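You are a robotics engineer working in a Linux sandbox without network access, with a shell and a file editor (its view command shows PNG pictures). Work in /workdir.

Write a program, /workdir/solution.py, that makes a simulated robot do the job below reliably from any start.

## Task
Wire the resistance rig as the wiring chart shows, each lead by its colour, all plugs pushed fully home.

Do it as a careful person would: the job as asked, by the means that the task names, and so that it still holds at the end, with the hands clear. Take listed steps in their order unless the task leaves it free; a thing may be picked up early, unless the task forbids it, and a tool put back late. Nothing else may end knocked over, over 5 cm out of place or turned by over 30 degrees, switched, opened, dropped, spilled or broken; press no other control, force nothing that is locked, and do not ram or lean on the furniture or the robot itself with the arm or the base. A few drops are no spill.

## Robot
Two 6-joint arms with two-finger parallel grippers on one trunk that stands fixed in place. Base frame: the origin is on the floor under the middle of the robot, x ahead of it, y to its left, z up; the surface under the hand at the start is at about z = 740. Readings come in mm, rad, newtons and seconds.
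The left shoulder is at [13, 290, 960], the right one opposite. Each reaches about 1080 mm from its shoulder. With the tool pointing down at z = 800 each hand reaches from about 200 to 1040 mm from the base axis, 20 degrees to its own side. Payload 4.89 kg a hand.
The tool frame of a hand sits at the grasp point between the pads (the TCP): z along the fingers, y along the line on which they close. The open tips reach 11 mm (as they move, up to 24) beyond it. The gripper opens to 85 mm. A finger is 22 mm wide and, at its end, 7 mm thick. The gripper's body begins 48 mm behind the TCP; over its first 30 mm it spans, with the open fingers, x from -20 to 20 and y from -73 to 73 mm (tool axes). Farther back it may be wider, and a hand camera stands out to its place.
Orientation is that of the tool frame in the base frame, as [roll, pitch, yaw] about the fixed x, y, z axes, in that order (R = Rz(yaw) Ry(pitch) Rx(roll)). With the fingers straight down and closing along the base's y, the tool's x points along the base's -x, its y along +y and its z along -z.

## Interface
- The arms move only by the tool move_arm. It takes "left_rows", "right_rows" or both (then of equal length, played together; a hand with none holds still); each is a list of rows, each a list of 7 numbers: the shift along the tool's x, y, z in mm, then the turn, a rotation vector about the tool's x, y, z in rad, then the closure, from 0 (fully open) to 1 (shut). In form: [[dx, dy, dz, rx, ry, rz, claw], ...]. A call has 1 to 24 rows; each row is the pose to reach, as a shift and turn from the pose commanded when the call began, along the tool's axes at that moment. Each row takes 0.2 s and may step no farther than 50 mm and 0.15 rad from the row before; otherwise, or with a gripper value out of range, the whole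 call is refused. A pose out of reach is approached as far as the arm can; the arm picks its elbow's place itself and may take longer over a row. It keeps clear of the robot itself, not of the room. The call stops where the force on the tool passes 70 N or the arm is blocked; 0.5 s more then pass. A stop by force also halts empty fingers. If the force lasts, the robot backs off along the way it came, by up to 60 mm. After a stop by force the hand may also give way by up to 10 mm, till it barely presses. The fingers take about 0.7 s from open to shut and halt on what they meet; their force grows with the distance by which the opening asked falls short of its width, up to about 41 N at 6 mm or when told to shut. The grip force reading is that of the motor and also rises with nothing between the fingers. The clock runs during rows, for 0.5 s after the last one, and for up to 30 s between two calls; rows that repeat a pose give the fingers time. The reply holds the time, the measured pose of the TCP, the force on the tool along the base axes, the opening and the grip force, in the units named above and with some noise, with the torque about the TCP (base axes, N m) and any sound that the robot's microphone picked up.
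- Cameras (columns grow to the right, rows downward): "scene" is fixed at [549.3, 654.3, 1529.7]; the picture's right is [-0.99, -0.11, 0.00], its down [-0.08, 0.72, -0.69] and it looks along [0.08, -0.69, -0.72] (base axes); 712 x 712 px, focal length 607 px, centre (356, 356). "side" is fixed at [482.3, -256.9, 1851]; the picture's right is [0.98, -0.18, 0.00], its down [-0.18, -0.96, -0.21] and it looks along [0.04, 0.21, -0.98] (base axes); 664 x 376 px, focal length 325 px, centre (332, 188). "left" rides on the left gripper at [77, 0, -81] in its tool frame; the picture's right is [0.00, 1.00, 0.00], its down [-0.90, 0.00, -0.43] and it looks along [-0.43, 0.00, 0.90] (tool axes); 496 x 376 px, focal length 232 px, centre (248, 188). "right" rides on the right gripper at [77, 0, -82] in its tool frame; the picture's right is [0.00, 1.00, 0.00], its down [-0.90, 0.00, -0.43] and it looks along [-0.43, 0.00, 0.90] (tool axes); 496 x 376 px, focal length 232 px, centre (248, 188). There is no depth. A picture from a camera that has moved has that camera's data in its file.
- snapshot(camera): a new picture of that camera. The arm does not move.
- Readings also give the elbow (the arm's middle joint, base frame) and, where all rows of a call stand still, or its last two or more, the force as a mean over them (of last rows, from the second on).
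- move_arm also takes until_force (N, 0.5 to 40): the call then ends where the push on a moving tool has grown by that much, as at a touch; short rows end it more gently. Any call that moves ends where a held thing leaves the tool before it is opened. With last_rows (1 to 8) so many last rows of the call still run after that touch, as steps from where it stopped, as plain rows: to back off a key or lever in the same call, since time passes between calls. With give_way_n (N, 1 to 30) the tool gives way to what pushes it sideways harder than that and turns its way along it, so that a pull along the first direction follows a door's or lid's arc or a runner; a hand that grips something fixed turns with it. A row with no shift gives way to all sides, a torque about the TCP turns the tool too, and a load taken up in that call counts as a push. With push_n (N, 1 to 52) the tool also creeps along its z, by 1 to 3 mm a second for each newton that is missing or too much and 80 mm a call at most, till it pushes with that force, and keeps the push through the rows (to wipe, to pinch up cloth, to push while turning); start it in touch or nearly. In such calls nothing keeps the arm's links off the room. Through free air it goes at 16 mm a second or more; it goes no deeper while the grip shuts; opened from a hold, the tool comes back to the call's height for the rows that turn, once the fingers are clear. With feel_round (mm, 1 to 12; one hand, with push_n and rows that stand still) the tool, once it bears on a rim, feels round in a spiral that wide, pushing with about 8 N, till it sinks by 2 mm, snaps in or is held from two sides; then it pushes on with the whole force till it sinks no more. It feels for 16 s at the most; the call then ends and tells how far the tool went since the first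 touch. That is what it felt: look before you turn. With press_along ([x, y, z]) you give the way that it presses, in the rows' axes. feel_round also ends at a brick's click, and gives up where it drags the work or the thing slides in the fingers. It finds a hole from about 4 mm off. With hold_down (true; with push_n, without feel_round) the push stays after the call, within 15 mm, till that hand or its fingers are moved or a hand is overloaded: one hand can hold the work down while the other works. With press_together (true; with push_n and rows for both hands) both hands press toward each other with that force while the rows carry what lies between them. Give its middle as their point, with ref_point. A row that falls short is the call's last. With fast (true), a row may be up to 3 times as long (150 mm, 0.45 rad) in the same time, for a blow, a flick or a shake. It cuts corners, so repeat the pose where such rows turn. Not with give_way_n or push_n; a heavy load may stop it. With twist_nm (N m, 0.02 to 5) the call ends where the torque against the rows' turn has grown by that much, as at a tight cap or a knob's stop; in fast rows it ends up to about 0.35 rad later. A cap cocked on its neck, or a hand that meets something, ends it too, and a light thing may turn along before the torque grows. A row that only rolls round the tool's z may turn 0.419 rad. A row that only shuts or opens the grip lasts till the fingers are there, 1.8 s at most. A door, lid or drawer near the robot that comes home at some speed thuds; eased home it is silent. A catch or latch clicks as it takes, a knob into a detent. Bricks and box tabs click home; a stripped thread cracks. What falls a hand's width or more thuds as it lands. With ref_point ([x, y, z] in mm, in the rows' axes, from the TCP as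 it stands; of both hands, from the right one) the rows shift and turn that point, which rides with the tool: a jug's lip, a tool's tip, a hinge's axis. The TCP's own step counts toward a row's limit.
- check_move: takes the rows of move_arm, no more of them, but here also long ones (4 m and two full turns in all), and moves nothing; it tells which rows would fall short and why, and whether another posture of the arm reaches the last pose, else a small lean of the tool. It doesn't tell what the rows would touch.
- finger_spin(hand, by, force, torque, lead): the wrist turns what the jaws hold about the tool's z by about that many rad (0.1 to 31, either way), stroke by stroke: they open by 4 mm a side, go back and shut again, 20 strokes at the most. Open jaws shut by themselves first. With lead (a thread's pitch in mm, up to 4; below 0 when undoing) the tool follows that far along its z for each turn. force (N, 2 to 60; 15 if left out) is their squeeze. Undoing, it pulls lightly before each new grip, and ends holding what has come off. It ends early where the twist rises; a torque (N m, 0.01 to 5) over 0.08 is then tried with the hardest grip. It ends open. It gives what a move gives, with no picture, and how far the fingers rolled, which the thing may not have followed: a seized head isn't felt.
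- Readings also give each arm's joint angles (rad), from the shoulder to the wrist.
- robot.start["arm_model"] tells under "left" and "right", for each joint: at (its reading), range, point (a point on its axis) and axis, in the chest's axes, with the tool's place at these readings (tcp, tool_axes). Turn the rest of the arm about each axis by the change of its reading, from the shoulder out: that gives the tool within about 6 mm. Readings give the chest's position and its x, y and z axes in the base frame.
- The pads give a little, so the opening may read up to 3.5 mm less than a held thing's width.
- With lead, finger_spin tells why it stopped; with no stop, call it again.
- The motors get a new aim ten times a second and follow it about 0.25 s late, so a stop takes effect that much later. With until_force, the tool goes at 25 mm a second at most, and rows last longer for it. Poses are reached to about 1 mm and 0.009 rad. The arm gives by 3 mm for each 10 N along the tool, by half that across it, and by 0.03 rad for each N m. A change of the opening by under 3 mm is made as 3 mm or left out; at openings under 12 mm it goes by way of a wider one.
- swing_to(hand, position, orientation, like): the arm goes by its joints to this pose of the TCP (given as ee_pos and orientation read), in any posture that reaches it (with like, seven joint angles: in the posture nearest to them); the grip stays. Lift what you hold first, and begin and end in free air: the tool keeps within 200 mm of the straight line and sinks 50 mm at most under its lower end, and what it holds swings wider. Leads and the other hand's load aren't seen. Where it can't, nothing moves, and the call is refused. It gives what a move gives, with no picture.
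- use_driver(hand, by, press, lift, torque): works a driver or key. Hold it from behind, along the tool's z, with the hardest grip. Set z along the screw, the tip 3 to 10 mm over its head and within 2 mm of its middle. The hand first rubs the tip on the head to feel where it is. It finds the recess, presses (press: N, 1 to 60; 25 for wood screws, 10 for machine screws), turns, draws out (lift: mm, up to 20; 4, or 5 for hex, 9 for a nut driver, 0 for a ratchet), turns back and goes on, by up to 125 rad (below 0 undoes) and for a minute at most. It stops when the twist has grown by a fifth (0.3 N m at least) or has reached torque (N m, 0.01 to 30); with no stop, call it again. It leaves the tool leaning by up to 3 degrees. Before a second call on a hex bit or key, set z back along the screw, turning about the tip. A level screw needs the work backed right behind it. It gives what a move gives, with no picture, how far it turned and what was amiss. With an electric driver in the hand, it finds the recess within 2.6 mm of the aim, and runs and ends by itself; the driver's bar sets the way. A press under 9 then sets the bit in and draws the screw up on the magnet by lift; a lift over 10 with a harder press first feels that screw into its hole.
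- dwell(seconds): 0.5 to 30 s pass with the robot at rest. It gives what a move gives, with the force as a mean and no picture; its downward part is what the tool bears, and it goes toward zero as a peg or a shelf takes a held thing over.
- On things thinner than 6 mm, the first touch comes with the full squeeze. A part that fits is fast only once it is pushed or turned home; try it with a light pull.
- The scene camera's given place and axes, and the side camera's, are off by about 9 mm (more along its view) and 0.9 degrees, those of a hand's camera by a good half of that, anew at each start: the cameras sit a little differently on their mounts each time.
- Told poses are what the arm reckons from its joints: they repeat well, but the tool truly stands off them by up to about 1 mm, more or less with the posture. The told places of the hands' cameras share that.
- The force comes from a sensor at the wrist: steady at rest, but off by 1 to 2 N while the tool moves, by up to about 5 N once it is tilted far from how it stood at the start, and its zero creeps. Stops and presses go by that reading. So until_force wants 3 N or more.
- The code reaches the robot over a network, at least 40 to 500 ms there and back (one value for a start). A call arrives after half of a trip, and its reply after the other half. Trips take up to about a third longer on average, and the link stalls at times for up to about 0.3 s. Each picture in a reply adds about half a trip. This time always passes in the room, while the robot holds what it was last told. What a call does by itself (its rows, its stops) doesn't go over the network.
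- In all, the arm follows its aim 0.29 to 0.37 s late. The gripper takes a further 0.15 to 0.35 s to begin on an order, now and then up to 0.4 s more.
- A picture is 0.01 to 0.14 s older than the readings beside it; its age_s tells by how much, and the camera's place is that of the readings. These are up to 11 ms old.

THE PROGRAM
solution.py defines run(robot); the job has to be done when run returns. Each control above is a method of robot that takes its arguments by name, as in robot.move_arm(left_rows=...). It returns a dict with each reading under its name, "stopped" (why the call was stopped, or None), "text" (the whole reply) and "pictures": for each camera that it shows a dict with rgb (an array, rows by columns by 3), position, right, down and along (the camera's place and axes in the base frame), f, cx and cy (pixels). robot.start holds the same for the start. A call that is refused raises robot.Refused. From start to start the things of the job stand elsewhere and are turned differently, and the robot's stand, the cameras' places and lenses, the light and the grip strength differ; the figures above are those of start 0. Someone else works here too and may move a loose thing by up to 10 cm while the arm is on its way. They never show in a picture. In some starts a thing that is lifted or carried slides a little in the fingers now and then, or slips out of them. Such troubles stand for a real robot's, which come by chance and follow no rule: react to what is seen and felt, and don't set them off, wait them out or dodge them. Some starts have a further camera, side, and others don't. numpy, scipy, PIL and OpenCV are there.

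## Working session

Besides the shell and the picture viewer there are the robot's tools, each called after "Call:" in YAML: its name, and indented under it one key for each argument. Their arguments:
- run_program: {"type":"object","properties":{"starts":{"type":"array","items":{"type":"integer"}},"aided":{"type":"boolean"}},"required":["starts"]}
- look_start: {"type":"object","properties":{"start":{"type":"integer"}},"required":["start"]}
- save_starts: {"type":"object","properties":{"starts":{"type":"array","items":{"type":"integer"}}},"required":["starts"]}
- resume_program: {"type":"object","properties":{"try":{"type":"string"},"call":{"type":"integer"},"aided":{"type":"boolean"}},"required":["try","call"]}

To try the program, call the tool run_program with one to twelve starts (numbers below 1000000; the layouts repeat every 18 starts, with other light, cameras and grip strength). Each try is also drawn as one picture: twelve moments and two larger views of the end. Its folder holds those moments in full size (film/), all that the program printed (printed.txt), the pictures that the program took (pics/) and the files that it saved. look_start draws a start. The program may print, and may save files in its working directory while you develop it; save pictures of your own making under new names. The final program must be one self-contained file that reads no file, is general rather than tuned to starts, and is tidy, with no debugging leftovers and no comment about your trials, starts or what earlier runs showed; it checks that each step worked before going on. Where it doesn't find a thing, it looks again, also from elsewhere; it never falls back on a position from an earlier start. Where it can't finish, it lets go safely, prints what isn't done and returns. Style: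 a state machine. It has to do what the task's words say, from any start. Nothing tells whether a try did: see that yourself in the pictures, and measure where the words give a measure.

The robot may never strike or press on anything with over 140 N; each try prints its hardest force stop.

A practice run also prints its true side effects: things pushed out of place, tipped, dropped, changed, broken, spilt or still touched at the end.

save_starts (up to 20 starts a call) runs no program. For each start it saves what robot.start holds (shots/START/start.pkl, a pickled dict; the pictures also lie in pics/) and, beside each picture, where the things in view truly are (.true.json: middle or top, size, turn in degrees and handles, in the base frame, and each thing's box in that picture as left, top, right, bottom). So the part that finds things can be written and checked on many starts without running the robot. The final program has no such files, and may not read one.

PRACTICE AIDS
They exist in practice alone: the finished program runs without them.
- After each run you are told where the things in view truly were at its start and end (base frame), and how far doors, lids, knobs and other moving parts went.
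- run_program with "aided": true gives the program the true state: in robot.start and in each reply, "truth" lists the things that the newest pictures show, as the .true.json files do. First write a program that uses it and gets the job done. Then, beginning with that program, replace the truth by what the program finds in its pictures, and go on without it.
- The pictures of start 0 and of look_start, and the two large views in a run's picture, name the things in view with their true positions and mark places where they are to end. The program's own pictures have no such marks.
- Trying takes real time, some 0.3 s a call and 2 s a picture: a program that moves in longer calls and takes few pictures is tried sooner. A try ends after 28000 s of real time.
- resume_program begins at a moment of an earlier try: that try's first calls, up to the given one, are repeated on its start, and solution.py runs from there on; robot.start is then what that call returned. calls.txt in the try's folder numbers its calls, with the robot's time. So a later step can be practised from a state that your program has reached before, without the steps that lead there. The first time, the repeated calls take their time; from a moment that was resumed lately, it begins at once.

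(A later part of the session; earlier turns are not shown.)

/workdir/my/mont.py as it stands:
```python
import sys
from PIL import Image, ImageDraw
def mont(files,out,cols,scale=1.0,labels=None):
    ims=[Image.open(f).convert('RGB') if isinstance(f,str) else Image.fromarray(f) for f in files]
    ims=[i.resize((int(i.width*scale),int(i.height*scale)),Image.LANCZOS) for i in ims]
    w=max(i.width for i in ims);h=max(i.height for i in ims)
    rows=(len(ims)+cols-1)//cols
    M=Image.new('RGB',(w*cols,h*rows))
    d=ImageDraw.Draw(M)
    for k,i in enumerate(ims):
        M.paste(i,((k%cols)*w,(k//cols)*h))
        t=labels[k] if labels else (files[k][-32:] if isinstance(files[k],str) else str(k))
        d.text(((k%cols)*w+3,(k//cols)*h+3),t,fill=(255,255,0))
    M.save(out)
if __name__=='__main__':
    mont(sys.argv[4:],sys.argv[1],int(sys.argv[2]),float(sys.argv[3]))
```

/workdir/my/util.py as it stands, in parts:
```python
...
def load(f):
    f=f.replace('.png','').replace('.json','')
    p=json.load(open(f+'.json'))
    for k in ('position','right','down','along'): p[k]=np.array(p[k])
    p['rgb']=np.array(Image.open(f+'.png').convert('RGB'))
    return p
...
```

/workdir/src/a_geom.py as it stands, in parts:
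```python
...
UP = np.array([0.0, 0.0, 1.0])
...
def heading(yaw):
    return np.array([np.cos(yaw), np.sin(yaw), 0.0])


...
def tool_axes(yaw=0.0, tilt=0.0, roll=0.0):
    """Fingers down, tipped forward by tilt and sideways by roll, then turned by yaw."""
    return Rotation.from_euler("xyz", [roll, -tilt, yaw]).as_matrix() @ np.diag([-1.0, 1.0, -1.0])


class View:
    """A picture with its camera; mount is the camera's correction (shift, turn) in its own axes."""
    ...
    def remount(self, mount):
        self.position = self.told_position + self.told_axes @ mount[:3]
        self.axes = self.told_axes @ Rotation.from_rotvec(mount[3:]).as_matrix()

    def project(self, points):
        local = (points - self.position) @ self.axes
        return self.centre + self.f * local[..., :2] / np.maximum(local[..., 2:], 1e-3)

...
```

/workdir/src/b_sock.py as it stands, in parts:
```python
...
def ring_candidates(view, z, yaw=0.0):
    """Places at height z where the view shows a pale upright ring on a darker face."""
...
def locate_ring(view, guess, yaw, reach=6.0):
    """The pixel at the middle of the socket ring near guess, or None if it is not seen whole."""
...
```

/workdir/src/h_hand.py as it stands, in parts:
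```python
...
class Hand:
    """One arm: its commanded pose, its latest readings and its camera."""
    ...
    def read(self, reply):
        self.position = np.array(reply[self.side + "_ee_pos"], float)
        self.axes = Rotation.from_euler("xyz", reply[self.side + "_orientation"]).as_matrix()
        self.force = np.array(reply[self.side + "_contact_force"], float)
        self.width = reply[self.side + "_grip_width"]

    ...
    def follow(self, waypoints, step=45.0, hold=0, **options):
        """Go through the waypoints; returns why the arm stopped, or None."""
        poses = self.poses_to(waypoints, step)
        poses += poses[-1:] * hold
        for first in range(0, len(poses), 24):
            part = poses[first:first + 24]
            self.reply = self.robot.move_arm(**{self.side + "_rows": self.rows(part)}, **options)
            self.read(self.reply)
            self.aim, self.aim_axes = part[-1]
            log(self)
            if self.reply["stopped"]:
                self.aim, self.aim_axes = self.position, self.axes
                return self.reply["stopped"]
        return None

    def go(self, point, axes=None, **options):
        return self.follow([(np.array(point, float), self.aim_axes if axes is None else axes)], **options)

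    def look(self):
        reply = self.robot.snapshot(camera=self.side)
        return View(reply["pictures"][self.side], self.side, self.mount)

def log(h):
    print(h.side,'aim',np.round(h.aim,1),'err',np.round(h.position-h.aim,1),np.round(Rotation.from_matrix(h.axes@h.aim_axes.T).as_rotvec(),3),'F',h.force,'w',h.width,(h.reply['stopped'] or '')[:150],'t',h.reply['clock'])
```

Call:
run_program:
  starts: [8,3,4,5]

```text
start 8: the program ran to its end; ended at 80 s after 50 calls; force stops 0; side effects: none; picture: runs/004_start8/film.png
truly, at the start (base frame, mm): red patch lead middle [642.0, -162.0, 743.0]; red banana plug middle [757.0, -103.0, 746.0], turned -84.0 degrees; red banana plug middle [786.0, -184.0, 746.0], turned -85.0 degrees; yellow patch lead middle [696.0, 286.0, 743.0]; yellow banana plug middle [826.0, 334.0, 746.0], turned -89.0 degrees; yellow banana plug middle [828.0, 244.0, 746.0], turned -89.0 degrees; black patch lead middle [652.0, 0.0, 742.0]; black banana plug middle [763.0, 148.0, 746.0], turned -70.0 degrees; black banana plug middle [825.0, -50.0, 746.0], turned -76.0 degrees; blue patch lead middle [698.0, -338.0, 743.0]; blue banana plug middle [831.0, -299.0, 746.0], turned -92.0 degrees; blue banana plug middle [827.0, -389.0, 746.0], turned -92.0 degrees; green patch lead middle [710.0, 228.0, 743.0]; green banana plug middle [836.0, 285.0, 746.0], turned -84.0 degrees; green banana plug middle [845.0, 195.0, 746.0], turned -84.0 degrees
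truly, at the end (base frame, mm): red patch lead middle [642.0, -162.0, 743.0]; red banana plug middle [757.0, -103.0, 746.0], turned -84.0 degrees; red banana plug middle [786.0, -184.0, 746.0], turned -85.0 degrees; yellow patch lead middle [696.0, 286.0, 743.0]; yellow banana plug middle [826.0, 334.0, 746.0], turned -89.0 degrees; yellow banana plug middle [828.0, 244.0, 746.0], turned -89.0 degrees; black patch lead middle [652.0, 0.0, 742.0]; black banana plug middle [763.0, 148.0, 746.0], turned -70.0 degrees; black banana plug middle [825.0, -50.0, 746.0], turned -76.0 degrees; blue patch lead middle [698.0, -338.0, 743.0]; blue banana plug middle [831.0, -299.0, 746.0], turned -92.0 degrees; blue banana plug middle [827.0, -389.0, 746.0], turned -92.0 degrees; green patch lead middle [710.0, 228.0, 743.0]; green banana plug middle [836.0, 285.0, 746.0], turned -84.0 degrees; green banana plug middle [845.0, 195.0, 746.0], turned -84.0 degrees
.2  t 21.1
left aim [861.  189.8 830. ] err [-0.1  0.7  0.4] [-0.001  0.001  0.001] F [ 0.3 -1.2  0.9] w 85.2  t 23.6
left aim [841.   79.8 850. ] err [-0.1  0.3  0.1] [-0.004  0.003 -0.001] F [0.4 0.5 0.2] w 85.2  t 27.0
left aim [851.  189.8 890. ] err [0.  0.8 0.6] [0.    0.001 0.001] F [ 0.4 -1.4  1.2] w 85.2  t 30.4
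left aim [1041.    59.8  990. ] err [-0.5  1.   0.5] [0.001 0.002 0.003] F [-0.1 -0.9  2.1] w 85.2  t 33.3
left aim [781.  189.8 960. ] err [0.1 0.7 0.3] [-0.002 -0.     0.006] F [ 0.1 -0.9  0.1] w 85.2  t 36.6
left aim [781.  389.8 960. ] err [-0.2  0.2  0.2] [-0.002  0.002  0.006] F [-0.3 -1.   0.5] w 85.2  t 39.4
left aim [ 761.   579.8 1000. ] err [ 0.1  0.5 -0.8] [-0.004  0.002  0.006] F [ 0.  -0.2 -0.1] w 85.2  t 41.9
left aim [ 761.   579.8 1000. ] err [ 0.2  0.6 -0.5] [-0.002  0.002  0.006] F [-0.1 -0.8  0.1] w 85.2  t 41.9
left aim [ 761.   579.8 1000. ] err [ 0.2  0.6 -0.5] [-0.002  0.002  0.006] F [-0.1 -0.4  0. ] w 85.2  t 41.9
left aim [ 761.   579.8 1000. ] err [ 0.2  0.6 -0.5] [-0.002  0.002  0.006] F [ 0.1 -0.5  0. ] w 85.2  t 41.9
right aim [ 841.  -180.2  850. ] err [-0.6  1.1 -0.2] [-0.001  0.004  0.   ] F [ 0.7 -0.1  0.8] w 85.2  t 48.9
right aim [861.  -70.2 830. ] err [-0.6  1.  -0.3] [-0.002  0.004  0.005] F [1.1 0.7 1. ] w 85.2  t 51.9
right aim [861.  -70.2 815. ] err [-0.6  1.   0.3] [0.001 0.001 0.002] F [0.1 0.3 1.1] w 85.2  t 54.5
right aim [861.  -70.2 830. ] err [-0.6  1.   0.2] [0.001 0.003 0.002] F [-1.1  0.6 -0.3] w 85.2  t 57.0
right aim [841.   39.8 850. ] err [-0.6  1.  -0.1] [0.001 0.004 0.003] F [-0.6  0.   0.8] w 85.2  t 60.0
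right aim [851.  -70.2 890. ] err [ 0.2  1.  -0.2] [ 0.001 -0.003 -0.   ] F [0.3 1.3 2.1] w 85.2  t 63.3
right aim [1041.    59.8  990. ] err [-29.1 -18.5 -14.7] [ 0.002 -0.001  0.001] F [0.1 0.2 2.1] w 85.2  t 66.2
right aim [781.  -70.2 960. ] err [-28.7 -19.5 -14.6] [ 0.001 -0.005  0.006] F [0.1 1.2 0.2] w 85.2  t 69.8
right aim [ 781.  -270.2  960. ] err [-28.  -19.6 -14.8] [ 0.001 -0.003  0.006] F [-0.2  0.4  0.1] w 85.2  t 72.5
right aim [ 761.  -460.2 1000. ] err [-27.5 -19.4 -15.1] [-0.    -0.002  0.006] F [-0.1  0.6 -0.3] w 85.2  t 75.3
right aim [ 761.  -460.2 1000. ] err [-27.6 -19.1 -14.9] [-0.002 -0.002  0.006] F [ 0.1  0.3 -0.3] w 85.2  t 75.3
right aim [ 761.  -460.2 1000. ] err [-27.5 -19.1 -14.9] [-0.002 -0.002  0.006] F [ 0.2  0.9 -0.1] w 85.2  t 75.3
right aim [ 761.  -460.2 1000. ] err [-27.6 -19.1 -14.9] [-0.002 -0.002  0.006] F [0.2 0.8 0.1] w 85.2  t 75.3

start 3: the program ran to its end; ended at 67 s after 50 calls; force stops 0; side effects: none; picture: runs/004_start3/film.png
truly, at the start (base frame, mm): red patch lead middle [486.0, -194.0, 743.0]; red banana plug middle [616.0, -146.0, 746.0], turned -89.0 degrees; red banana plug middle [618.0, -236.0, 746.0], turned -89.0 degrees; yellow patch lead middle [444.0, 272.0, 743.0]; yellow banana plug middle [582.0, 287.0, 746.0], turned -103.0 degrees; yellow banana plug middle [562.0, 199.0, 746.0], turned -103.0 degrees; black patch lead middle [458.0, -219.0, 742.0]; black banana plug middle [606.0, -110.0, 746.0], turned -89.0 degrees; black banana plug middle [611.0, -320.0, 746.0], turned -89.0 degrees; blue patch lead middle [486.0, -497.0, 743.0]; blue banana plug middle [614.0, -442.0, 746.0], turned -85.0 degrees; blue banana plug middle [621.0, -532.0, 746.0], turned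 -85.0 degrees; green patch lead middle [461.0, 137.0, 743.0]; green banana plug middle [600.0, 136.0, 746.0], turned -109.0 degrees; green banana plug middle [570.0, 51.0, 746.0], turned -109.0 degrees
truly, at the end (base frame, mm): red patch lead middle [486.0, -194.0, 743.0]; red banana plug middle [616.0, -146.0, 746.0], turned -89.0 degrees; red banana plug middle [618.0, -236.0, 746.0], turned -89.0 degrees; yellow patch lead middle [444.0, 272.0, 743.0]; yellow banana plug middle [582.0, 287.0, 746.0], turned -103.0 degrees; yellow banana plug middle [562.0, 199.0, 746.0], turned -103.0 degrees; black patch lead middle [458.0, -219.0, 742.0]; black banana plug middle [606.0, -110.0, 746.0], turned -89.0 degrees; black banana plug middle [611.0, -320.0, 746.0], turned -89.0 degrees; blue patch lead middle [486.0, -497.0, 743.0]; blue banana plug middle [614.0, -442.0, 746.0], turned -85.0 degrees; blue banana plug middle [621.0, -532.0, 746.0], turned -85.0 degrees; green patch lead middle [461.0, 137.0, 743.0]; green banana plug middle [600.0, 136.0, 746.0], turned -109.0 degrees; green banana plug middle [570.0, 51.0, 746.0], turned -109.0 degrees
9 -0.7] w 85.3  t 18.2
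left aim [655.5  46.5 830. ] err [0.1 0.1 1.2] [0.    0.001 0.004] F [-0.5 -0.7 -1.1] w 85.3  t 20.3
left aim [635.5 -63.5 850. ] err [0.3 0.3 0.2] [ 0.002 -0.005 -0.001] F [ 0.3 -0.2  0.3] w 85.3  t 23.1
left aim [645.5  46.5 890. ] err [0.1 0.1 0.4] [-0.     0.002 -0.002] F [-0.1 -1.5 -0.9] w 85.3  t 26.0
left aim [835.5 -83.5 990. ] err [0.8 0.3 0.4] [ 0.001  0.004 -0.   ] F [ 0.  -1.3 -0.4] w 85.3  t 28.4
left aim [575.5  46.5 960. ] err [ 0.7 -0.4  0.5] [-0.004 -0.004 -0.001] F [-0.2 -0.6 -0.2] w 85.3  t 31.3
left aim [575.5 246.5 960. ] err [ 0.   0.1 -0.1] [-0.004 -0.002 -0.001] F [-0.2 -1.   0. ] w 85.3  t 33.6
left aim [ 555.5  436.5 1000. ] err [-0.1  0.3 -0.2] [-0.005 -0.002 -0.001] F [-0.1 -0.4 -0.2] w 85.3  t 35.6
left aim [ 555.5  436.5 1000. ] err [-0.1  0.4 -0.1] [-0.002 -0.002 -0.001] F [ 0.2 -0.7  0. ] w 85.3  t 35.6
left aim [ 555.5  436.5 1000. ] err [-0.1  0.4 -0.1] [-0.002 -0.002 -0.001] F [ 0.3 -1.   0. ] w 85.3  t 35.6
left aim [ 555.5  436.5 1000. ] err [-0.1  0.4 -0.1] [-0.002 -0.002 -0.001] F [ 0.2 -0.9  0.2] w 85.3  t 35.6
right aim [ 635.5 -323.5  850. ] err [-0.4  0.3  0.2] [ 0.    -0.001 -0.003] F [0.4 0.3 0.3] w 85.3  t 41.7
right aim [ 655.5 -213.5  830. ] err [ 0.4 -0.3  0.2] [0.002 0.004 0.002] F [ 0.5  0.4 -0.1] w 85.3  t 44.2
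right aim [ 655.5 -213.5  815. ] err [ 0.  -0.1  0.6] [ 0.    -0.006  0.001] F [ 0.  -0.6  0.4] w 85.3  t 46.2
right aim [ 655.5 -213.5  830. ] err [0.1 0.8 0.4] [ 0.002 -0.001  0.005] F [ 0.  -1.3  0.3] w 85.3  t 48.3
right aim [ 635.5 -103.5  850. ] err [-0.2  0.7 -0.2] [ 0.002  0.003 -0.001] F [-0.4 -0.9 -0.2] w 85.3  t 51.0
right aim [ 645.5 -213.5  890. ] err [ 0.6  0.1 -0.1] [-0.003 -0.001  0.002] F [-0.9 -1.2  0.5] w 85.3  t 53.8
right aim [835.5 -83.5 990. ] err [-0.5  0.4  0.7] [-0.003 -0.001  0.002] F [-0.3 -1.3  0.4] w 85.3  t 56.3
right aim [ 575.5 -213.5  960. ] err [0.4 0.2 0.6] [ 0.004 -0.005 -0.   ] F [0.4 0.4 0.2] w 85.3  t 59.1
right aim [ 575.5 -413.5  960. ] err [ 0.2 -0.5  0.1] [ 0.004 -0.004 -0.   ] F [0.1 0.3 0.5] w 85.3  t 61.4
right aim [ 555.5 -603.5 1000. ] err [ 0.5  0.  -0.1] [0.002 0.002 0.002] F [-0.4  0.2  0.1] w 85.3  t 63.4
right aim [ 555.5 -603.5 1000. ] err [ 0.6  0.1 -0.1] [0.001 0.002 0.002] F [-0.4  0.6  0.3] w 85.3  t 63.4
right aim [ 555.5 -603.5 1000. ] err [ 0.6  0.1 -0.1] [0.001 0.002 0.002] F [-0.3  0.6  0.3] w 85.3  t 63.4
right aim [ 555.5 -603.5 1000. ] err [ 0.6  0.1 -0.1] [0.001 0.002 0.002] F [-0.3  0.4  0.1] w 85.3  t 63.4

start 4: the program ran to its end; ended at 59 s after 50 calls; force stops 0; side effects: none; picture: runs/004_start4/film.png
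truly, at the start (base frame, mm): red patch lead middle [425.0, -127.0, 743.0]; red banana plug middle [548.0, -62.0, 746.0], turned -81.0 degrees; red banana plug middle [562.0, -152.0, 746.0], turned -81.0 degrees; yellow patch lead middle [426.0, 214.0, 743.0]; yellow banana plug middle [526.0, 300.0, 746.0], turned -73.0 degrees; yellow banana plug middle [576.0, 205.0, 746.0], turned -79.0 degrees; black patch lead middle [461.0, -59.0, 743.0]; black banana plug middle [571.0, 78.0, 746.0], turned -69.0 degrees; black banana plug middle [646.0, -118.0, 746.0], turned -69.0 degrees; blue patch lead middle [477.0, -344.0, 743.0]; blue banana plug middle [609.0, -303.0, 746.0], turned -91.0 degrees; blue banana plug middle [607.0, -393.0, 746.0], turned -91.0 degrees; green patch lead middle [486.0, 210.0, 744.0]; green banana plug middle [622.0, 247.0, 746.0], turned -88.0 degrees; green banana plug middle [612.0, 158.0, 746.0], turned -92.0 degrees
truly, at the end (base frame, mm): red patch lead middle [425.0, -127.0, 743.0]; red banana plug middle [548.0, -62.0, 746.0], turned -81.0 degrees; red banana plug middle [562.0, -152.0, 746.0], turned -81.0 degrees; yellow patch lead middle [426.0, 214.0, 743.0]; yellow banana plug middle [526.0, 300.0, 746.0], turned -73.0 degrees; yellow banana plug middle [576.0, 205.0, 746.0], turned -79.0 degrees; black patch lead middle [461.0, -59.0, 743.0]; black banana plug middle [571.0, 78.0, 746.0], turned -69.0 degrees; black banana plug middle [646.0, -118.0, 746.0], turned -69.0 degrees; blue patch lead middle [477.0, -344.0, 743.0]; blue banana plug middle [609.0, -303.0, 746.0], turned -91.0 degrees; blue banana plug middle [607.0, -393.0, 746.0], turned -91.0 degrees; green patch lead middle [486.0, 210.0, 744.0];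 green banana plug middle [622.0, 247.0, 746.0], turned -88.0 degrees; green banana plug middle [612.0, 158.0, 746.0], turned -92.0 degrees
4 -0.3] w 85.1  t 16.0
left aim [639.8 150.  830. ] err [0.  0.3 0.8] [ 0.004 -0.004 -0.002] F [ 1.4  0.3 -0.6] w 85.1  t 17.8
left aim [619.8  40.  850. ] err [0.  0.2 0.6] [ 0.002 -0.001  0.   ] F [-1.4  0.5 -0.4] w 85.1  t 20.3
left aim [629.8 150.  890. ] err [0.2 0.2 0.6] [ 0.001  0.001 -0.002] F [1.  0.2 0.2] w 85.1  t 22.8
left aim [819.8  20.  990. ] err [-0.   0.   0.5] [ 0.001  0.002 -0.002] F [1.1 0.1 0. ] w 85.1  t 24.9
left aim [559.8 150.  960. ] err [ 0.2 -0.1  0.9] [-0.004 -0.007 -0.004] F [-0.5 -0.1 -0.5] w 85.1  t 27.5
left aim [559.8 350.  960. ] err [0.2 0.2 0.1] [-0.002  0.    -0.004] F [-0.4 -0.2 -0.4] w 85.1  t 29.4
left aim [ 539.8  540.  1000. ] err [-0.5  0.4  1. ] [-0.004  0.    -0.004] F [-0.6  0.8 -1.2] w 85.1  t 31.2
left aim [ 539.8  540.  1000. ] err [-0.4  0.7  0.8] [-0.002  0.    -0.004] F [-0.4  0.3 -0.9] w 85.1  t 31.2
left aim [ 539.8  540.  1000. ] err [-0.4  0.7  0.9] [-0.002  0.    -0.004] F [-0.6  0.2 -0.9] w 85.1  t 31.2
left aim [ 539.8  540.  1000. ] err [-0.4  0.7  0.9] [-0.002  0.    -0.004] F [-0.7  0.1 -0.7] w 85.1  t 31.2
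right aim [ 619.8 -220.   850. ] err [0.1 0.3 0.2] [0.    0.002 0.002] F [-1.6  0.1 -0.7] w 85.1  t 36.8
right aim [ 639.8 -110.   830. ] err [-0.2 -0.5 -0.4] [ 0.001 -0.003 -0.001] F [-2.2  0.  -0.9] w 85.1  t 38.9
right aim [ 639.8 -110.   815. ] err [ 0.1 -0.3  0.2] [-0.002 -0.001  0.001] F [-0.9  0.6 -0.4] w 85.1  t 40.6
right aim [ 639.8 -110.   830. ] err [ 0.5  0.1 -0.1] [-0.001 -0.001 -0.002] F [-0.3 -0.8 -1.7] w 85.1  t 42.4
right aim [619.8   0.  850. ] err [0.  0.  0.3] [-0.002  0.     0.003] F [ 0.1 -0.5 -1.5] w 85.1  t 44.5
right aim [ 629.8 -110.   890. ] err [0.5 0.  0.7] [-0.003 -0.    -0.001] F [-3.   0.1 -2.8] w 85.1  t 47.0
right aim [819.8  20.  990. ] err [0.  0.1 0.2] [-0.003  0.002 -0.001] F [-3.  -0.6 -2.6] w 85.1  t 49.2
right aim [ 559.8 -110.   960. ] err [-0.1  0.  -0.1] [0.    0.    0.002] F [ 0.6 -0.2 -0.1] w 85.1  t 51.7
right aim [ 559.8 -310.   960. ] err [-0.  -0.2 -0.1] [0.002 0.    0.002] F [-0.1  0.9 -0.2] w 85.1  t 53.6
right aim [ 539.8 -500.  1000. ] err [ 0.1  0.  -0.1] [0.004 0.    0.002] F [-0.1  0.3 -0.4] w 85.1  t 55.4
right aim [ 539.8 -500.  1000. ] err [ 0.2  0.3 -0.2] [-0.001 -0.     0.002] F [ 0.   0.2 -0.2] w 85.1  t 55.4
right aim [ 539.8 -500.  1000. ] err [ 0.2  0.3 -0.2] [-0.001 -0.     0.002] F [ 0.2  0.4 -0.3] w 85.1  t 55.4
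right aim [ 539.8 -500.  1000. ] err [ 0.2  0.3 -0.2] [-0.001 -0.     0.002] F [ 0.2  0.1 -0.3] w 85.1  t 55.4

start 5: the program ran to its end; ended at 60 s after 50 calls; force stops 0; side effects: none; picture: runs/004_start5/film.png
truly, at the start (base frame, mm): red patch lead middle [539.0, -237.0, 744.0]; red banana plug middle [671.0, -198.0, 746.0], turned -91.0 degrees; red banana plug middle [669.0, -287.0, 746.0], turned -93.0 degrees; yellow patch lead middle [585.0, 224.0, 743.0]; yellow banana plug middle [677.0, 328.0, 746.0], turned -61.0 degrees; yellow banana plug middle [721.0, 249.0, 746.0], turned -61.0 degrees; black patch lead middle [557.0, -76.0, 742.0]; black banana plug middle [698.0, 22.0, 746.0], turned -91.0 degrees; black banana plug middle [719.0, -155.0, 746.0], turned -83.0 degrees; blue patch lead middle [589.0, -310.0, 743.0]; blue banana plug middle [712.0, -249.0, 746.0], turned -83.0 degrees; blue banana plug middle [727.0, -338.0, 746.0], turned -83.0 degrees; green patch lead middle [600.0, 96.0, 743.0]; green banana plug middle [711.0, 182.0, 746.0], turned -69.0 degrees; green banana plug middle [736.0, 99.0, 746.0], turned -72.0 degrees
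truly, at the end (base frame, mm): red patch lead middle [539.0, -237.0, 744.0]; red banana plug middle [671.0, -198.0, 746.0], turned -91.0 degrees; red banana plug middle [669.0, -287.0, 746.0], turned -93.0 degrees; yellow patch lead middle [585.0, 224.0, 743.0]; yellow banana plug middle [677.0, 328.0, 746.0], turned -61.0 degrees; yellow banana plug middle [721.0, 249.0, 746.0], turned -61.0 degrees; black patch lead middle [557.0, -76.0, 742.0]; black banana plug middle [698.0, 22.0, 746.0], turned -91.0 degrees; black banana plug middle [719.0, -155.0, 746.0], turned -83.0 degrees; blue patch lead middle [589.0, -310.0, 743.0]; blue banana plug middle [712.0, -249.0, 746.0], turned -83.0 degrees; blue banana plug middle [727.0, -338.0, 746.0], turned -83.0 degrees; green patch lead middle [600.0, 96.0, 743.0]; green banana plug middle [711.0, 182.0, 746.0], turned -69.0 degrees; green banana plug middle [736.0, 99.0, 746.0], turned -72.0 degrees
-0.2  0.3] w 85.2  t 16.7
left aim [749.2  92.2 830. ] err [0.  0.3 0.4] [0.001 0.001 0.   ] F [-1.6 -0.9 -0.9] w 85.2  t 18.5
left aim [729.2 -17.8 850. ] err [-0.   0.2  0.1] [-0.    -0.005 -0.002] F [-0.3  0.1  0.1] w 85.2  t 21.1
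left aim [739.2  92.2 890. ] err [0.1 0.5 0. ] [-0.002 -0.003  0.001] F [-1.5 -1.3  0.5] w 85.2  t 23.6
left aim [929.2 -37.8 990. ] err [-0.6  0.9  0.3] [-0.002 -0.001  0.003] F [-2.2 -1.1  0.4] w 85.2  t 25.8
left aim [669.2  92.2 960. ] err [-0.2  0.3  0.7] [-0.002 -0.005  0.001] F [ 0.1 -0.4  0. ] w 85.2  t 28.6
left aim [669.2 292.2 960. ] err [-0.4  0.1  0.5] [-0.004 -0.003  0.001] F [-0.3 -0.8  0.5] w 85.2  t 30.6
left aim [ 649.2  482.2 1000. ] err [-0.5  0.2 -0.3] [-0.006 -0.005 -0.001] F [-0.1 -0.7  0. ] w 85.2  t 32.4
left aim [ 649.2  482.2 1000. ] err [-0.5  0.1 -0.4] [-0.002 -0.003  0.001] F [-0.1 -0.8  0.1] w 85.2  t 32.4
left aim [ 649.2  482.2 1000. ] err [-0.5  0.1 -0.4] [-0.002 -0.003  0.001] F [-0.1 -0.7  0. ] w 85.2  t 32.4
left aim [ 649.2  482.2 1000. ] err [-0.5  0.1 -0.4] [-0.002 -0.003  0.001] F [-0.1 -1.1  0. ] w 85.2  t 32.4
right aim [ 729.2 -277.8  850. ] err [-0.5 -0.1  0.3] [-0.005  0.    -0.001] F [ 1.7 -0.4 -0.4] w 85.2  t 38.1
right aim [ 749.2 -167.8  830. ] err [-0.2 -0.2  0.3] [-0.002  0.002 -0.   ] F [ 1.8 -0.8 -0.2] w 85.2  t 40.3
right aim [ 749.2 -167.8  815. ] err [-0.  -0.1  0.6] [ 0.004 -0.003  0.004] F [0.9 0.3 0.3] w 85.2  t 42.0
right aim [ 749.2 -167.8  830. ] err [-0.1 -0.2  0.2] [ 0.001 -0.003  0.002] F [-0.8  1.2  1.4] w 85.2  t 43.8
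right aim [729.2 -57.8 850. ] err [-0.1  0.1 -0.2] [0.001 0.003 0.001] F [-0.5  0.2  1.2] w 85.2  t 46.0
right aim [ 739.2 -167.8  890. ] err [-0.4  0.2  0.4] [ 0.001 -0.001  0.003] F [-0.5  2.   0.5] w 85.2  t 48.6
right aim [929.2 -37.8 990. ] err [-0.5  0.  -0.1] [0.001 0.001 0.003] F [-0.7  1.8  0.4] w 85.2  t 50.8
right aim [ 669.2 -167.8  960. ] err [ 0.  -0.2 -0.3] [0.004 0.    0.   ] F [ 1.  -0.1  0.4] w 85.2  t 53.4
right aim [ 669.2 -367.8  960. ] err [ 0.4 -0.1  0.1] [0.004 0.    0.002] F [ 0.9  0.5 -0.2] w 85.2  t 55.3
right aim [ 649.2 -557.8 1000. ] err [ 0.2 -0.9  0.1] [0.006 0.    0.002] F [ 0.3  0.  -0.4] w 85.2  t 57.1
right aim [ 649.2 -557.8 1000. ] err [ 0.4 -0.4  0. ] [0.004 0.    0.002] F [0.6 0.3 0.3] w 85.2  t 57.1
right aim [ 649.2 -557.8 1000. ] err [ 0.4 -0.4  0. ] [0.004 0.    0.   ] F [0.5 0.1 0.3] w 85.2  t 57.1
right aim [ 649.2 -557.8 1000. ] err [ 0.4 -0.4  0. ] [0.004 0.    0.   ] F [0.6 0.3 0.1] w 85.2  t 57.1
```

```bash
cd /workdir; cat > my/t.py <<'E'
from util import *
import time,pickle
exec(open('src/a_geom.py').read()+open('src/b_sock.py').read())
np.set_printoptions(precision=2,suppress=True,linewidth=200)
def ba(obs,X0,use=None,prior=0.3):
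    def res(x):
        m={'left':x[:6],'right':x[6:12]};X=x[12:].reshape(-1,3);r=[]
        for k,(v,o) in enumerate(obs):
            if use and k%10 not in use or not o: continue
            v.remount(m[v.side]);idx=list(o)
            d=np.linalg.norm(X[idx]-v.position,axis=1)[:,None]
            r.append(((v.project(X[idx])-np.array([o[i] for i in idx]))).ravel())
        return np.concatenate(r+[prior*x[:12]/np.tile([4,4,4,.008,.008,.008],2),(X-X0).ravel()*1e-3])
    s=least_squares(res,np.r_[np.zeros(12),X0.ravel()],x_scale=np.r_[np.tile([1,1,1,.005,.005,.005],2),np.ones(X0.size)])
    return s.x[:6],s.x[6:12],s.x[12:].reshape(-1,3),np.sqrt(np.mean(s.fun**2))
for s in (8,3,4,5):
    fs=sorted(f for f in glob.glob(f'runs/004_start{s}/pics/*.png') if '000_' not in f)
    fs=[f for f in fs if 'left' in f]+[f for f in fs if 'right' in f]
    V=[View(load(f),'left' if 'left' in f else 'right') for f in fs]
    pts=[]
    for v in (V[0],V[10],V[6],V[16]):
        pts+=[p for p in ring_candidates(v,775) if locate_ring(v,p,0) is not None]
    pts=np.array(sorted(pts,key=lambda p:-p[1]))
    g=np.split(pts,np.nonzero(np.diff(pts[:,1])<-25)[0]+1)
    X=np.array([a.mean(0) for a in g]);print(s,len(X))
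    for it in range(2):
        obs=[(v,{i:px for i,p in enumerate(X) if (px:=locate_ring(v,p,0,9-5*it)) is not None}) for v in V]
        ml,mr,X,rms=ba(obs,X)
        for v in V: v.remount(ml if v.side=='left' else mr)
    print([len(o) for v,o in obs],'rms',rms);print(X.T);print(np.diff(X[:,1]))
    k=np.r_[1,1,1,1000,1000,1000]
    print(ml*k,mr*k)
    for use in ([0,1,3,5,6],[0,1,5,6],[0,1,2,4,5],[0,2,4,6,8]):
        a,b,Y,rms=ba(obs,X,use);print(use,(a-ml)*k,(b-mr)*k,(Y-X).mean(0),'%.2f'%rms)
    for v in V: v.remount(ml if v.side=='left' else mr)
    print('per view',[np.round(np.mean([v.project(X[i])-o[i] for i in o],0),1).tolist() for v,o in obs if o])
    pickle.dump((ml,mr,X),open(f'my/cal{s}.pkl','wb'))
E
python3 my/t.py; python3 my/mont.py my/a.png 4 1 runs/004_start{8,3,4,5}/pics/{020,022}_left.png
```

```text
8 10
[9, 3, 4, 3, 5, 4, 3, 0, 8, 4, 7, 3, 5, 3, 4, 4, 5, 0, 4, 4] rms 0.17915133877766456
[[ 896.29  895.99  895.77  895.73  895.67  895.56  895.61  895.59  895.15  946.25]
 [ 404.37  344.25  225.33  173.38   62.45   10.46  -41.73  -93.86 -221.08 -288.25]
 [ 777.28  777.23  776.85  776.79  776.51  776.65  776.39  776.28  776.41  775.  ]]
[ -60.11 -118.92  -51.95 -110.93  -51.99  -52.19  -52.13 -127.21  -67.17]
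[ 0.35 -1.33  6.28  2.33 -9.64 -1.15] [-5.42 -3.97 -0.6  10.75  2.45  5.3 ]
[0, 1, 3, 5, 6] [ 0.22 -0.4   0.13  1.45 -0.16  0.33] [-0.38 -0.73 -0.09  0.3   0.74  0.26] [ 0.   -0.09 -0.85] 0.13
[0, 1, 5, 6] [ 0.05 -0.44  0.32  0.85 -0.05  0.28] [-0.32 -0.56  0.04  0.35  0.66  0.48] [ 0.04 -0.15 -0.69] 0.12
[0, 1, 2, 4, 5] [-0.48  0.49  0.12  0.79  1.16 -0.65] [-0.04  0.49  0.11 -0.01  0.73 -0.1 ] [ 0.22 -0.05  0.29] 0.15
[0, 2, 4, 6, 8] [-0.59  0.    0.21  0.14  0.98  1.31] [ 0.5  -0.27  0.19  0.66  0.35  1.64] [-0.4   0.07  0.13] 0.12
per view [[0.1, -0.1], [0.1, -0.1], [-0.1, -0.3], [-0.1, 0.2], [0.2, 0.2], [-0.1, -0.2], [0.2, 0.1], [-0.0, 0.1], [-0.3, 0.1], [0.1, -0.1], [0.3, 0.3], [-0.0, 0.2], [0.3, 0.0], [-0.1, -0.1], [-0.3, -0.1], [0.1, -0.0], [-0.1, -0.0], [-0.3, -0.1]]
3 10
[5, 4, 4, 3, 6, 4, 4, 0, 6, 4, 8, 4, 6, 4, 5, 4, 5, 0, 7, 5] rms 0.14356152098353223
[[ 694.62  694.65  694.93  694.97  695.07  695.04  695.09  695.03  695.36  695.42]
 [ 253.63  193.83   75.03   22.97  -88.09 -140.   -191.94 -243.88 -370.66 -430.74]
 [ 777.19  777.06  776.88  776.86  776.89  776.93  776.89  776.88  776.68  776.49]]
[ -59.8  -118.8   -52.06 -111.05  -51.92  -51.94  -51.95 -126.77  -60.09]
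[ -3.71   2.76   3.09  -8.58  -2.45 -12.42] [ -0.88   0.07 -10.9   13.82  -2.71  -2.2 ]
[0, 1, 3, 5, 6] [-0.27 -0.2   0.11  1.56  0.06 -0.67] [-0.39 -0.18  0.1   0.22  0.29 -0.51] [ 0.42 -0.18 -0.76] 0.12
[0, 1, 5, 6] [-0.13 -0.83  0.11  0.31  0.12 -0.01] [-0.58 -0.68 -0.05 -0.07  0.69  0.1 ] [ 0.18 -0.24 -1.03] 0.12
[0, 1, 2, 4, 5] [-0.12  0.06 -0.26  0.58  1.17 -0.28] [-0.33 -0.23 -0.3  -0.63  1.1   0.44] [-0.07  0.01  0.01] 0.14
[0, 2, 4, 6, 8] [ 0.49  0.19 -0.18 -0.54  0.37  1.18] [ 0.33 -0.06  0.06 -0.27  0.47  0.69] [0.13 0.6  0.02] 0.12
per view [[-0.1, -0.1], [0.1, -0.2], [-0.2, 0.2], [0.1, 0.0], [0.2, 0.0], [-0.1, -0.1], [0.1, 0.0], [0.0, 0.1], [-0.2, -0.0], [0.1, -0.0], [0.1, 0.1], [0.1, 0.1], [0.1, -0.2], [-0.2, -0.1], [-0.2, -0.1], [0.0, 0.1], [0.0, 0.0], [-0.1, -0.0]]
4 10
[6, 4, 4, 4, 6, 4, 4, 0, 6, 4, 6, 6, 5, 4, 4, 4, 5, 0, 6, 4] rms 0.16565571580659624
[[ 695.56  695.49  695.2   695.17  695.14  695.08  694.98  694.92  694.29  694.05]
 [ 355.66  295.7   176.81  124.76   13.95  -38.22  -90.2  -142.42 -269.25 -329.23]
 [ 776.33  776.34  776.37  776.35  776.35  776.36  776.29  776.22  776.38  776.53]]
[ -59.96 -118.89  -52.05 -110.81  -52.17  -51.98  -52.21 -126.83  -59.98]
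[ 0.01 -1.08  9.35 -3.86  2.18 -3.97] [-5.23  5.89 -2.6  -0.75 -4.81  5.97]
[0, 1, 3, 5, 6] [ 0.27 -0.    0.03 -0.86 -0.35 -0.38] [ 0.31 -0.   -0.13 -0.08 -0.48  0.59] [0.05 0.13 0.05] 0.14
[0, 1, 5, 6] [ 0.52 -0.37  0.34 -1.23 -1.34 -1.19] [ 0.59 -0.26 -0.3  -0.36 -1.6   0.33] [ 0.14  0.11 -0.29] 0.12
[0, 1, 2, 4, 5] [ 0.56 -0.43  0.08 -1.4  -2.15  0.35] [ 0.36  0.16  0.1   0.8  -1.47 -0.02] [-0.02  0.07 -0.09] 0.15
[0, 2, 4, 6, 8] [-0.45 -0.02  0.06 -0.11  0.69 -0.73] [ 0.03  0.16 -0.12 -0.22 -0.56 -1.26] [ 0.1  -0.22  0.04] 0.14
per view [[-0.0, 0.2], [-0.1, -0.1], [0.1, 0.0], [0.0, 0.1], [-0.4, -0.0], [0.4, -0.2], [0.0, 0.1], [0.1, -0.0], [0.2, -0.1], [-0.1, -0.0], [-0.2, 0.0], [-0.3, 0.2], [-0.1, -0.0], [0.2, -0.0], [0.3, 0.0], [0.1, -0.1], [0.1, -0.0], [0.2, 0.1]]
5 10
[8, 4, 4, 3, 6, 4, 4, 0, 7, 4, 8, 3, 6, 3, 5, 4, 5, 0, 6, 5] rms 0.13947227468277734
[[ 794.11  794.    794.17  794.2   794.2   794.31  794.28  794.27  794.14  794.19]
 [ 305.19  245.1   126.     73.97  -36.97  -89.03 -140.99 -193.08 -320.08 -380.08]
 [ 776.58  776.69  776.5   776.48  776.55  776.41  776.37  776.32  776.19  776.2 ]]
[ -60.09 -119.1   -52.03 -110.94  -52.05  -51.97  -52.09 -127.    -60.  ]
[ -1.03  -3.05   0.01  -1.06 -11.22  -1.41] [  3.68  -1.57   8.62   4.06   4.89 -12.44]
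[0, 1, 3, 5, 6] [ 0.19 -0.45  0.05 -0.01  0.5  -0.15] [-0.17 -0.55  0.16  0.23  0.75  0.84] [-0.01  0.17 -0.56] 0.11
[0, 1, 5, 6] [ 0.43 -0.73  0.05 -0.57  0.36  0.66] [-0.21 -0.81  0.05  0.67  1.07  1.85] [-0.08  0.31 -0.84] 0.10
[0, 1, 2, 4, 5] [ 0.11  0.04 -0.37 -0.09  0.45 -0.25] [-0.07 -0.08 -0.73  0.12 -0.13  0.75] [-0.11  0.02  0.12] 0.11
[0, 2, 4, 6, 8] [-0.18 -0.13 -0.17  0.02 -0.09  0.62] [-0.11 -0.17 -0.11  0.19  0.27 -0.18] [-0.23 -0.1  -0.08] 0.11
per view [[0.0, 0.0], [0.1, 0.1], [-0.0, 0.0], [-0.1, -0.1], [0.1, 0.2], [-0.0, -0.3], [0.0, -0.0], [-0.2, -0.1], [0.0, -0.0], [0.1, -0.1], [-0.0, 0.0], [0.0, 0.0], [0.0, -0.3], [0.1, 0.1], [-0.2, -0.1], [-0.0, 0.1], [0.1, 0.0], [-0.2, -0.1]]Traceback (most recent call last):
  File "/workdir/my/mont.py", line 16, in <module>
    mont(sys.argv[4:],sys.argv[1],int(sys.argv[2]),float(sys.argv[3]))
    ~~~~^^^^^^^^^^^^^^^^^^^^^^^^^^^^^^^^^^^^^^^^^^^^^^^^^^^^^^^^^^^^^^
  File "/workdir/my/mont.py", line 4, in mont
    ims=[Image.open(f).convert('RGB') if isinstance(f,str) else Image.fromarray(f) for f in files]
         ~~~~~~~~~~^^^
    fp = builtins.open(filename, "rb")
FileNotFoundError: [Errno 2] No such file or directory: 'runs/004_start8/pics/022_left.png'
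```

```bash
cd /workdir; python3 - <<'E'
import glob,sys
sys.path.insert(0,'my')
from mont import mont
o=[]
for k in (7,8):
  for s in (8,3,4,5):
    fs=sorted(f for f in glob.glob(f'runs/004_start{s}/pics/*left.png') if '000_' not in f)
    o.append(fs[k])
mont(o,'my/a.png',4)
E
```

```text
(no output)
```

View /workdir/my/a.png

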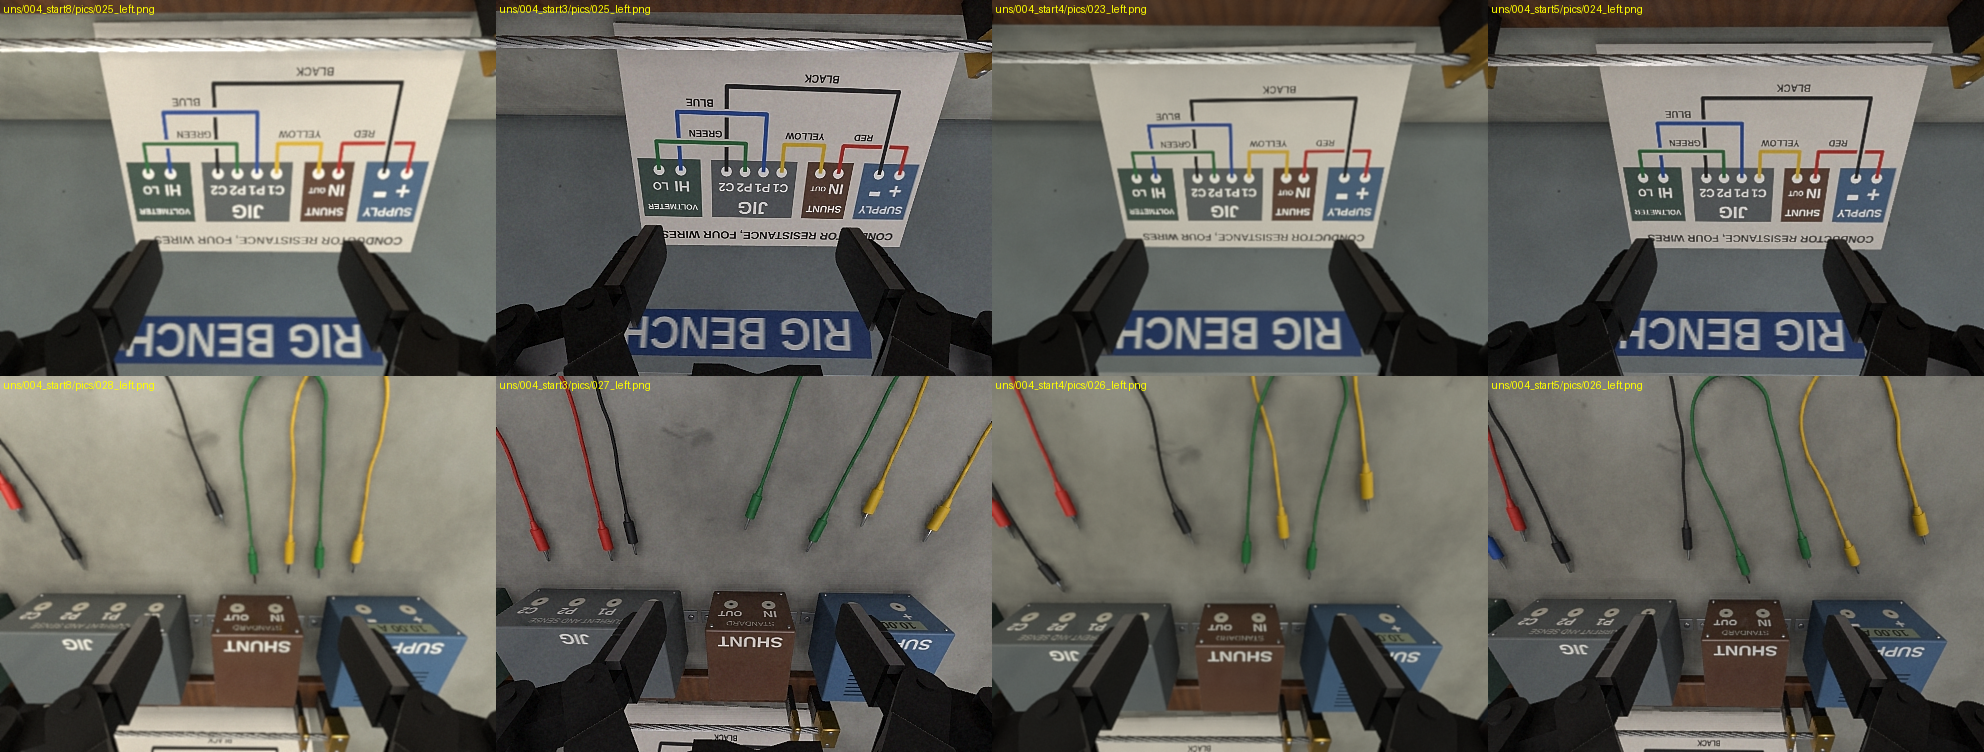

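```bash
cd /workdir; python3 - <<'E'
s=open('src/h_hand.py').read()
s=s[:s.index('def log(h):')]
s=s.replace('''            if self.reply["stopped"]:
                self.aim, self.aim_axes = self.position, self.axes
''','''            if self.reply["stopped"] or np.linalg.norm(self.position - self.aim) > 8:
                self.aim, self.aim_axes = self.position, self.axes
''')
s+='''def say(*a):
    with open('log.txt','a') as f: print(*a,file=f)
def log(h):
    say(h.side,'aim',np.round(h.aim,1),'err',np.round(h.position-h.aim,1),np.round(Rotation.from_matrix(h.axes@h.aim_axes.T).as_rotvec(),3),'F',h.force,'w',h.width,h.reply[h.side+'_finger_force'],(h.reply['stopped'] or '')[:150],'t',h.reply['clock'],[l for l in h.reply['text'].split('\\n')[19:] if 'chest' not in l and 'allow' not in l and 'stopped' not in l])
'''
open('src/h_hand.py','w').write(s)
E
cat src/a_geom.py src/b_sock.py src/h_hand.py > solution.py; cat >> solution.py <<'E'

S=np.array([[794.2,y,776.4] for y in (305.19,245.1,126.,73.97,-36.97,-89.03,-140.99,-193.08,-320.08,-380.08)])
TILT=0.15
def pick(h,c,yaw):
    d=heading(yaw);tip=np.array([c[0],c[1],746.5])+29*d
    A=tool_axes(yaw,TILT)
    p=tip-d*(18+15.5+3);p[2]=766.2
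    h.claw=1-27/85
    h.follow([(np.r_[h.aim[:2],max(h.aim[2],860)],h.aim_axes),(p+UP*70,A)],hold=1);h.look()
    h.go(p,step=20,hold=1);h.look()
    h.claw=1;h.go(p,hold=2);h.look()
    return A.T@(tip-p)
def insert(h,pin,s,lift=60):
    A=tool_axes(0,TILT);p=s-A@pin
    h.follow([(h.aim+UP*lift,h.aim_axes),(p+[-25,0,lift-30],A)],step=25,hold=1);h.look()
    h.go(p+[-5,0,0],step=15,hold=2);h.look()
    for x in (0,2,4,7,10,13,16,18,20,22,24):
        h.go(p+[x,0,0],hold=2)
        if abs(h.force[0])>32: break
    h.look()
    h.claw=1-24/85;h.go(h.position,hold=2);h.look()
    h.go(h.aim+[-10,0,80]);h.look();h.robot.snapshot(camera='scene')
def run(robot):
    L,R=Hand(robot,'left'),Hand(robot,'right')
    L.go([600,500,1050])
    insert(R,pick(R,[727,-338],np.radians(7)),S[8])
    R.go([600,-500,1050],tool_axes())
    insert(L,pick(L,[671,-198],np.radians(-1)),S[0])
    L.go([600,100,1000],tool_axes());L.look();robot.snapshot(camera='scene')
E
```

```text
(no output)
```

Call:
run_program:
  starts: [5]

```text
start 5: the program ran to its end; ended at 69 s after 60 calls; force stops 0; side effects: none; picture: runs/005_start5/film.png
truly, at the start (base frame, mm): red patch lead middle [539.0, -237.0, 744.0]; red banana plug middle [671.0, -198.0, 746.0], turned -91.0 degrees; red banana plug middle [669.0, -287.0, 746.0], turned -93.0 degrees; yellow patch lead middle [585.0, 224.0, 743.0]; yellow banana plug middle [677.0, 328.0, 746.0], turned -61.0 degrees; yellow banana plug middle [721.0, 249.0, 746.0], turned -61.0 degrees; black patch lead middle [557.0, -76.0, 742.0]; black banana plug middle [698.0, 22.0, 746.0], turned -91.0 degrees; black banana plug middle [719.0, -155.0, 746.0], turned -83.0 degrees; blue patch lead middle [589.0, -310.0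, 743.0]; blue banana plug middle [712.0, -249.0, 746.0], turned -83.0 degrees; blue banana plug middle [727.0, -338.0, 746.0], turned -83.0 degrees; green patch lead middle [600.0, 96.0, 743.0]; green banana plug middle [711.0, 182.0, 746.0], turned -69.0 degrees; green banana plug middle [736.0, 99.0, 746.0], turned -72.0 degrees
truly, at the end (base frame, mm): red patch lead middle [680.0, 122.0, 753.0]; red banana plug middle [784.0, 305.0, 776.0], turned -90.0 degrees; red banana plug middle [661.0, -116.0, 747.0], turned -177.0 degrees; yellow patch lead middle [585.0, 224.0, 743.0]; yellow banana plug middle [677.0, 328.0, 746.0], turned -61.0 degrees; yellow banana plug middle [721.0, 249.0, 746.0], turned -61.0 degrees; black patch lead middle [560.0, -55.0, 742.0]; black banana plug middle [698.0, 22.0, 746.0], turned -91.0 degrees; black banana plug middle [719.0, -77.0, 746.0], turned -79.0 degrees; blue patch lead middle [634.0, -218.0, 750.0]; blue banana plug middle [720.0, -94.0, 746.0], turned -93.0 degrees; blue banana plug middle [784.0, -320.0, 776.0], turned -90.0 degrees; green patch lead middle [600.0, 96.0, 743.0]; green banana plug middle [711.0, 182.0, 746.0], turned -69.0 degrees; green banana plug middle [737.0, 99.0, 746.0], turned -71.0 degrees
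```

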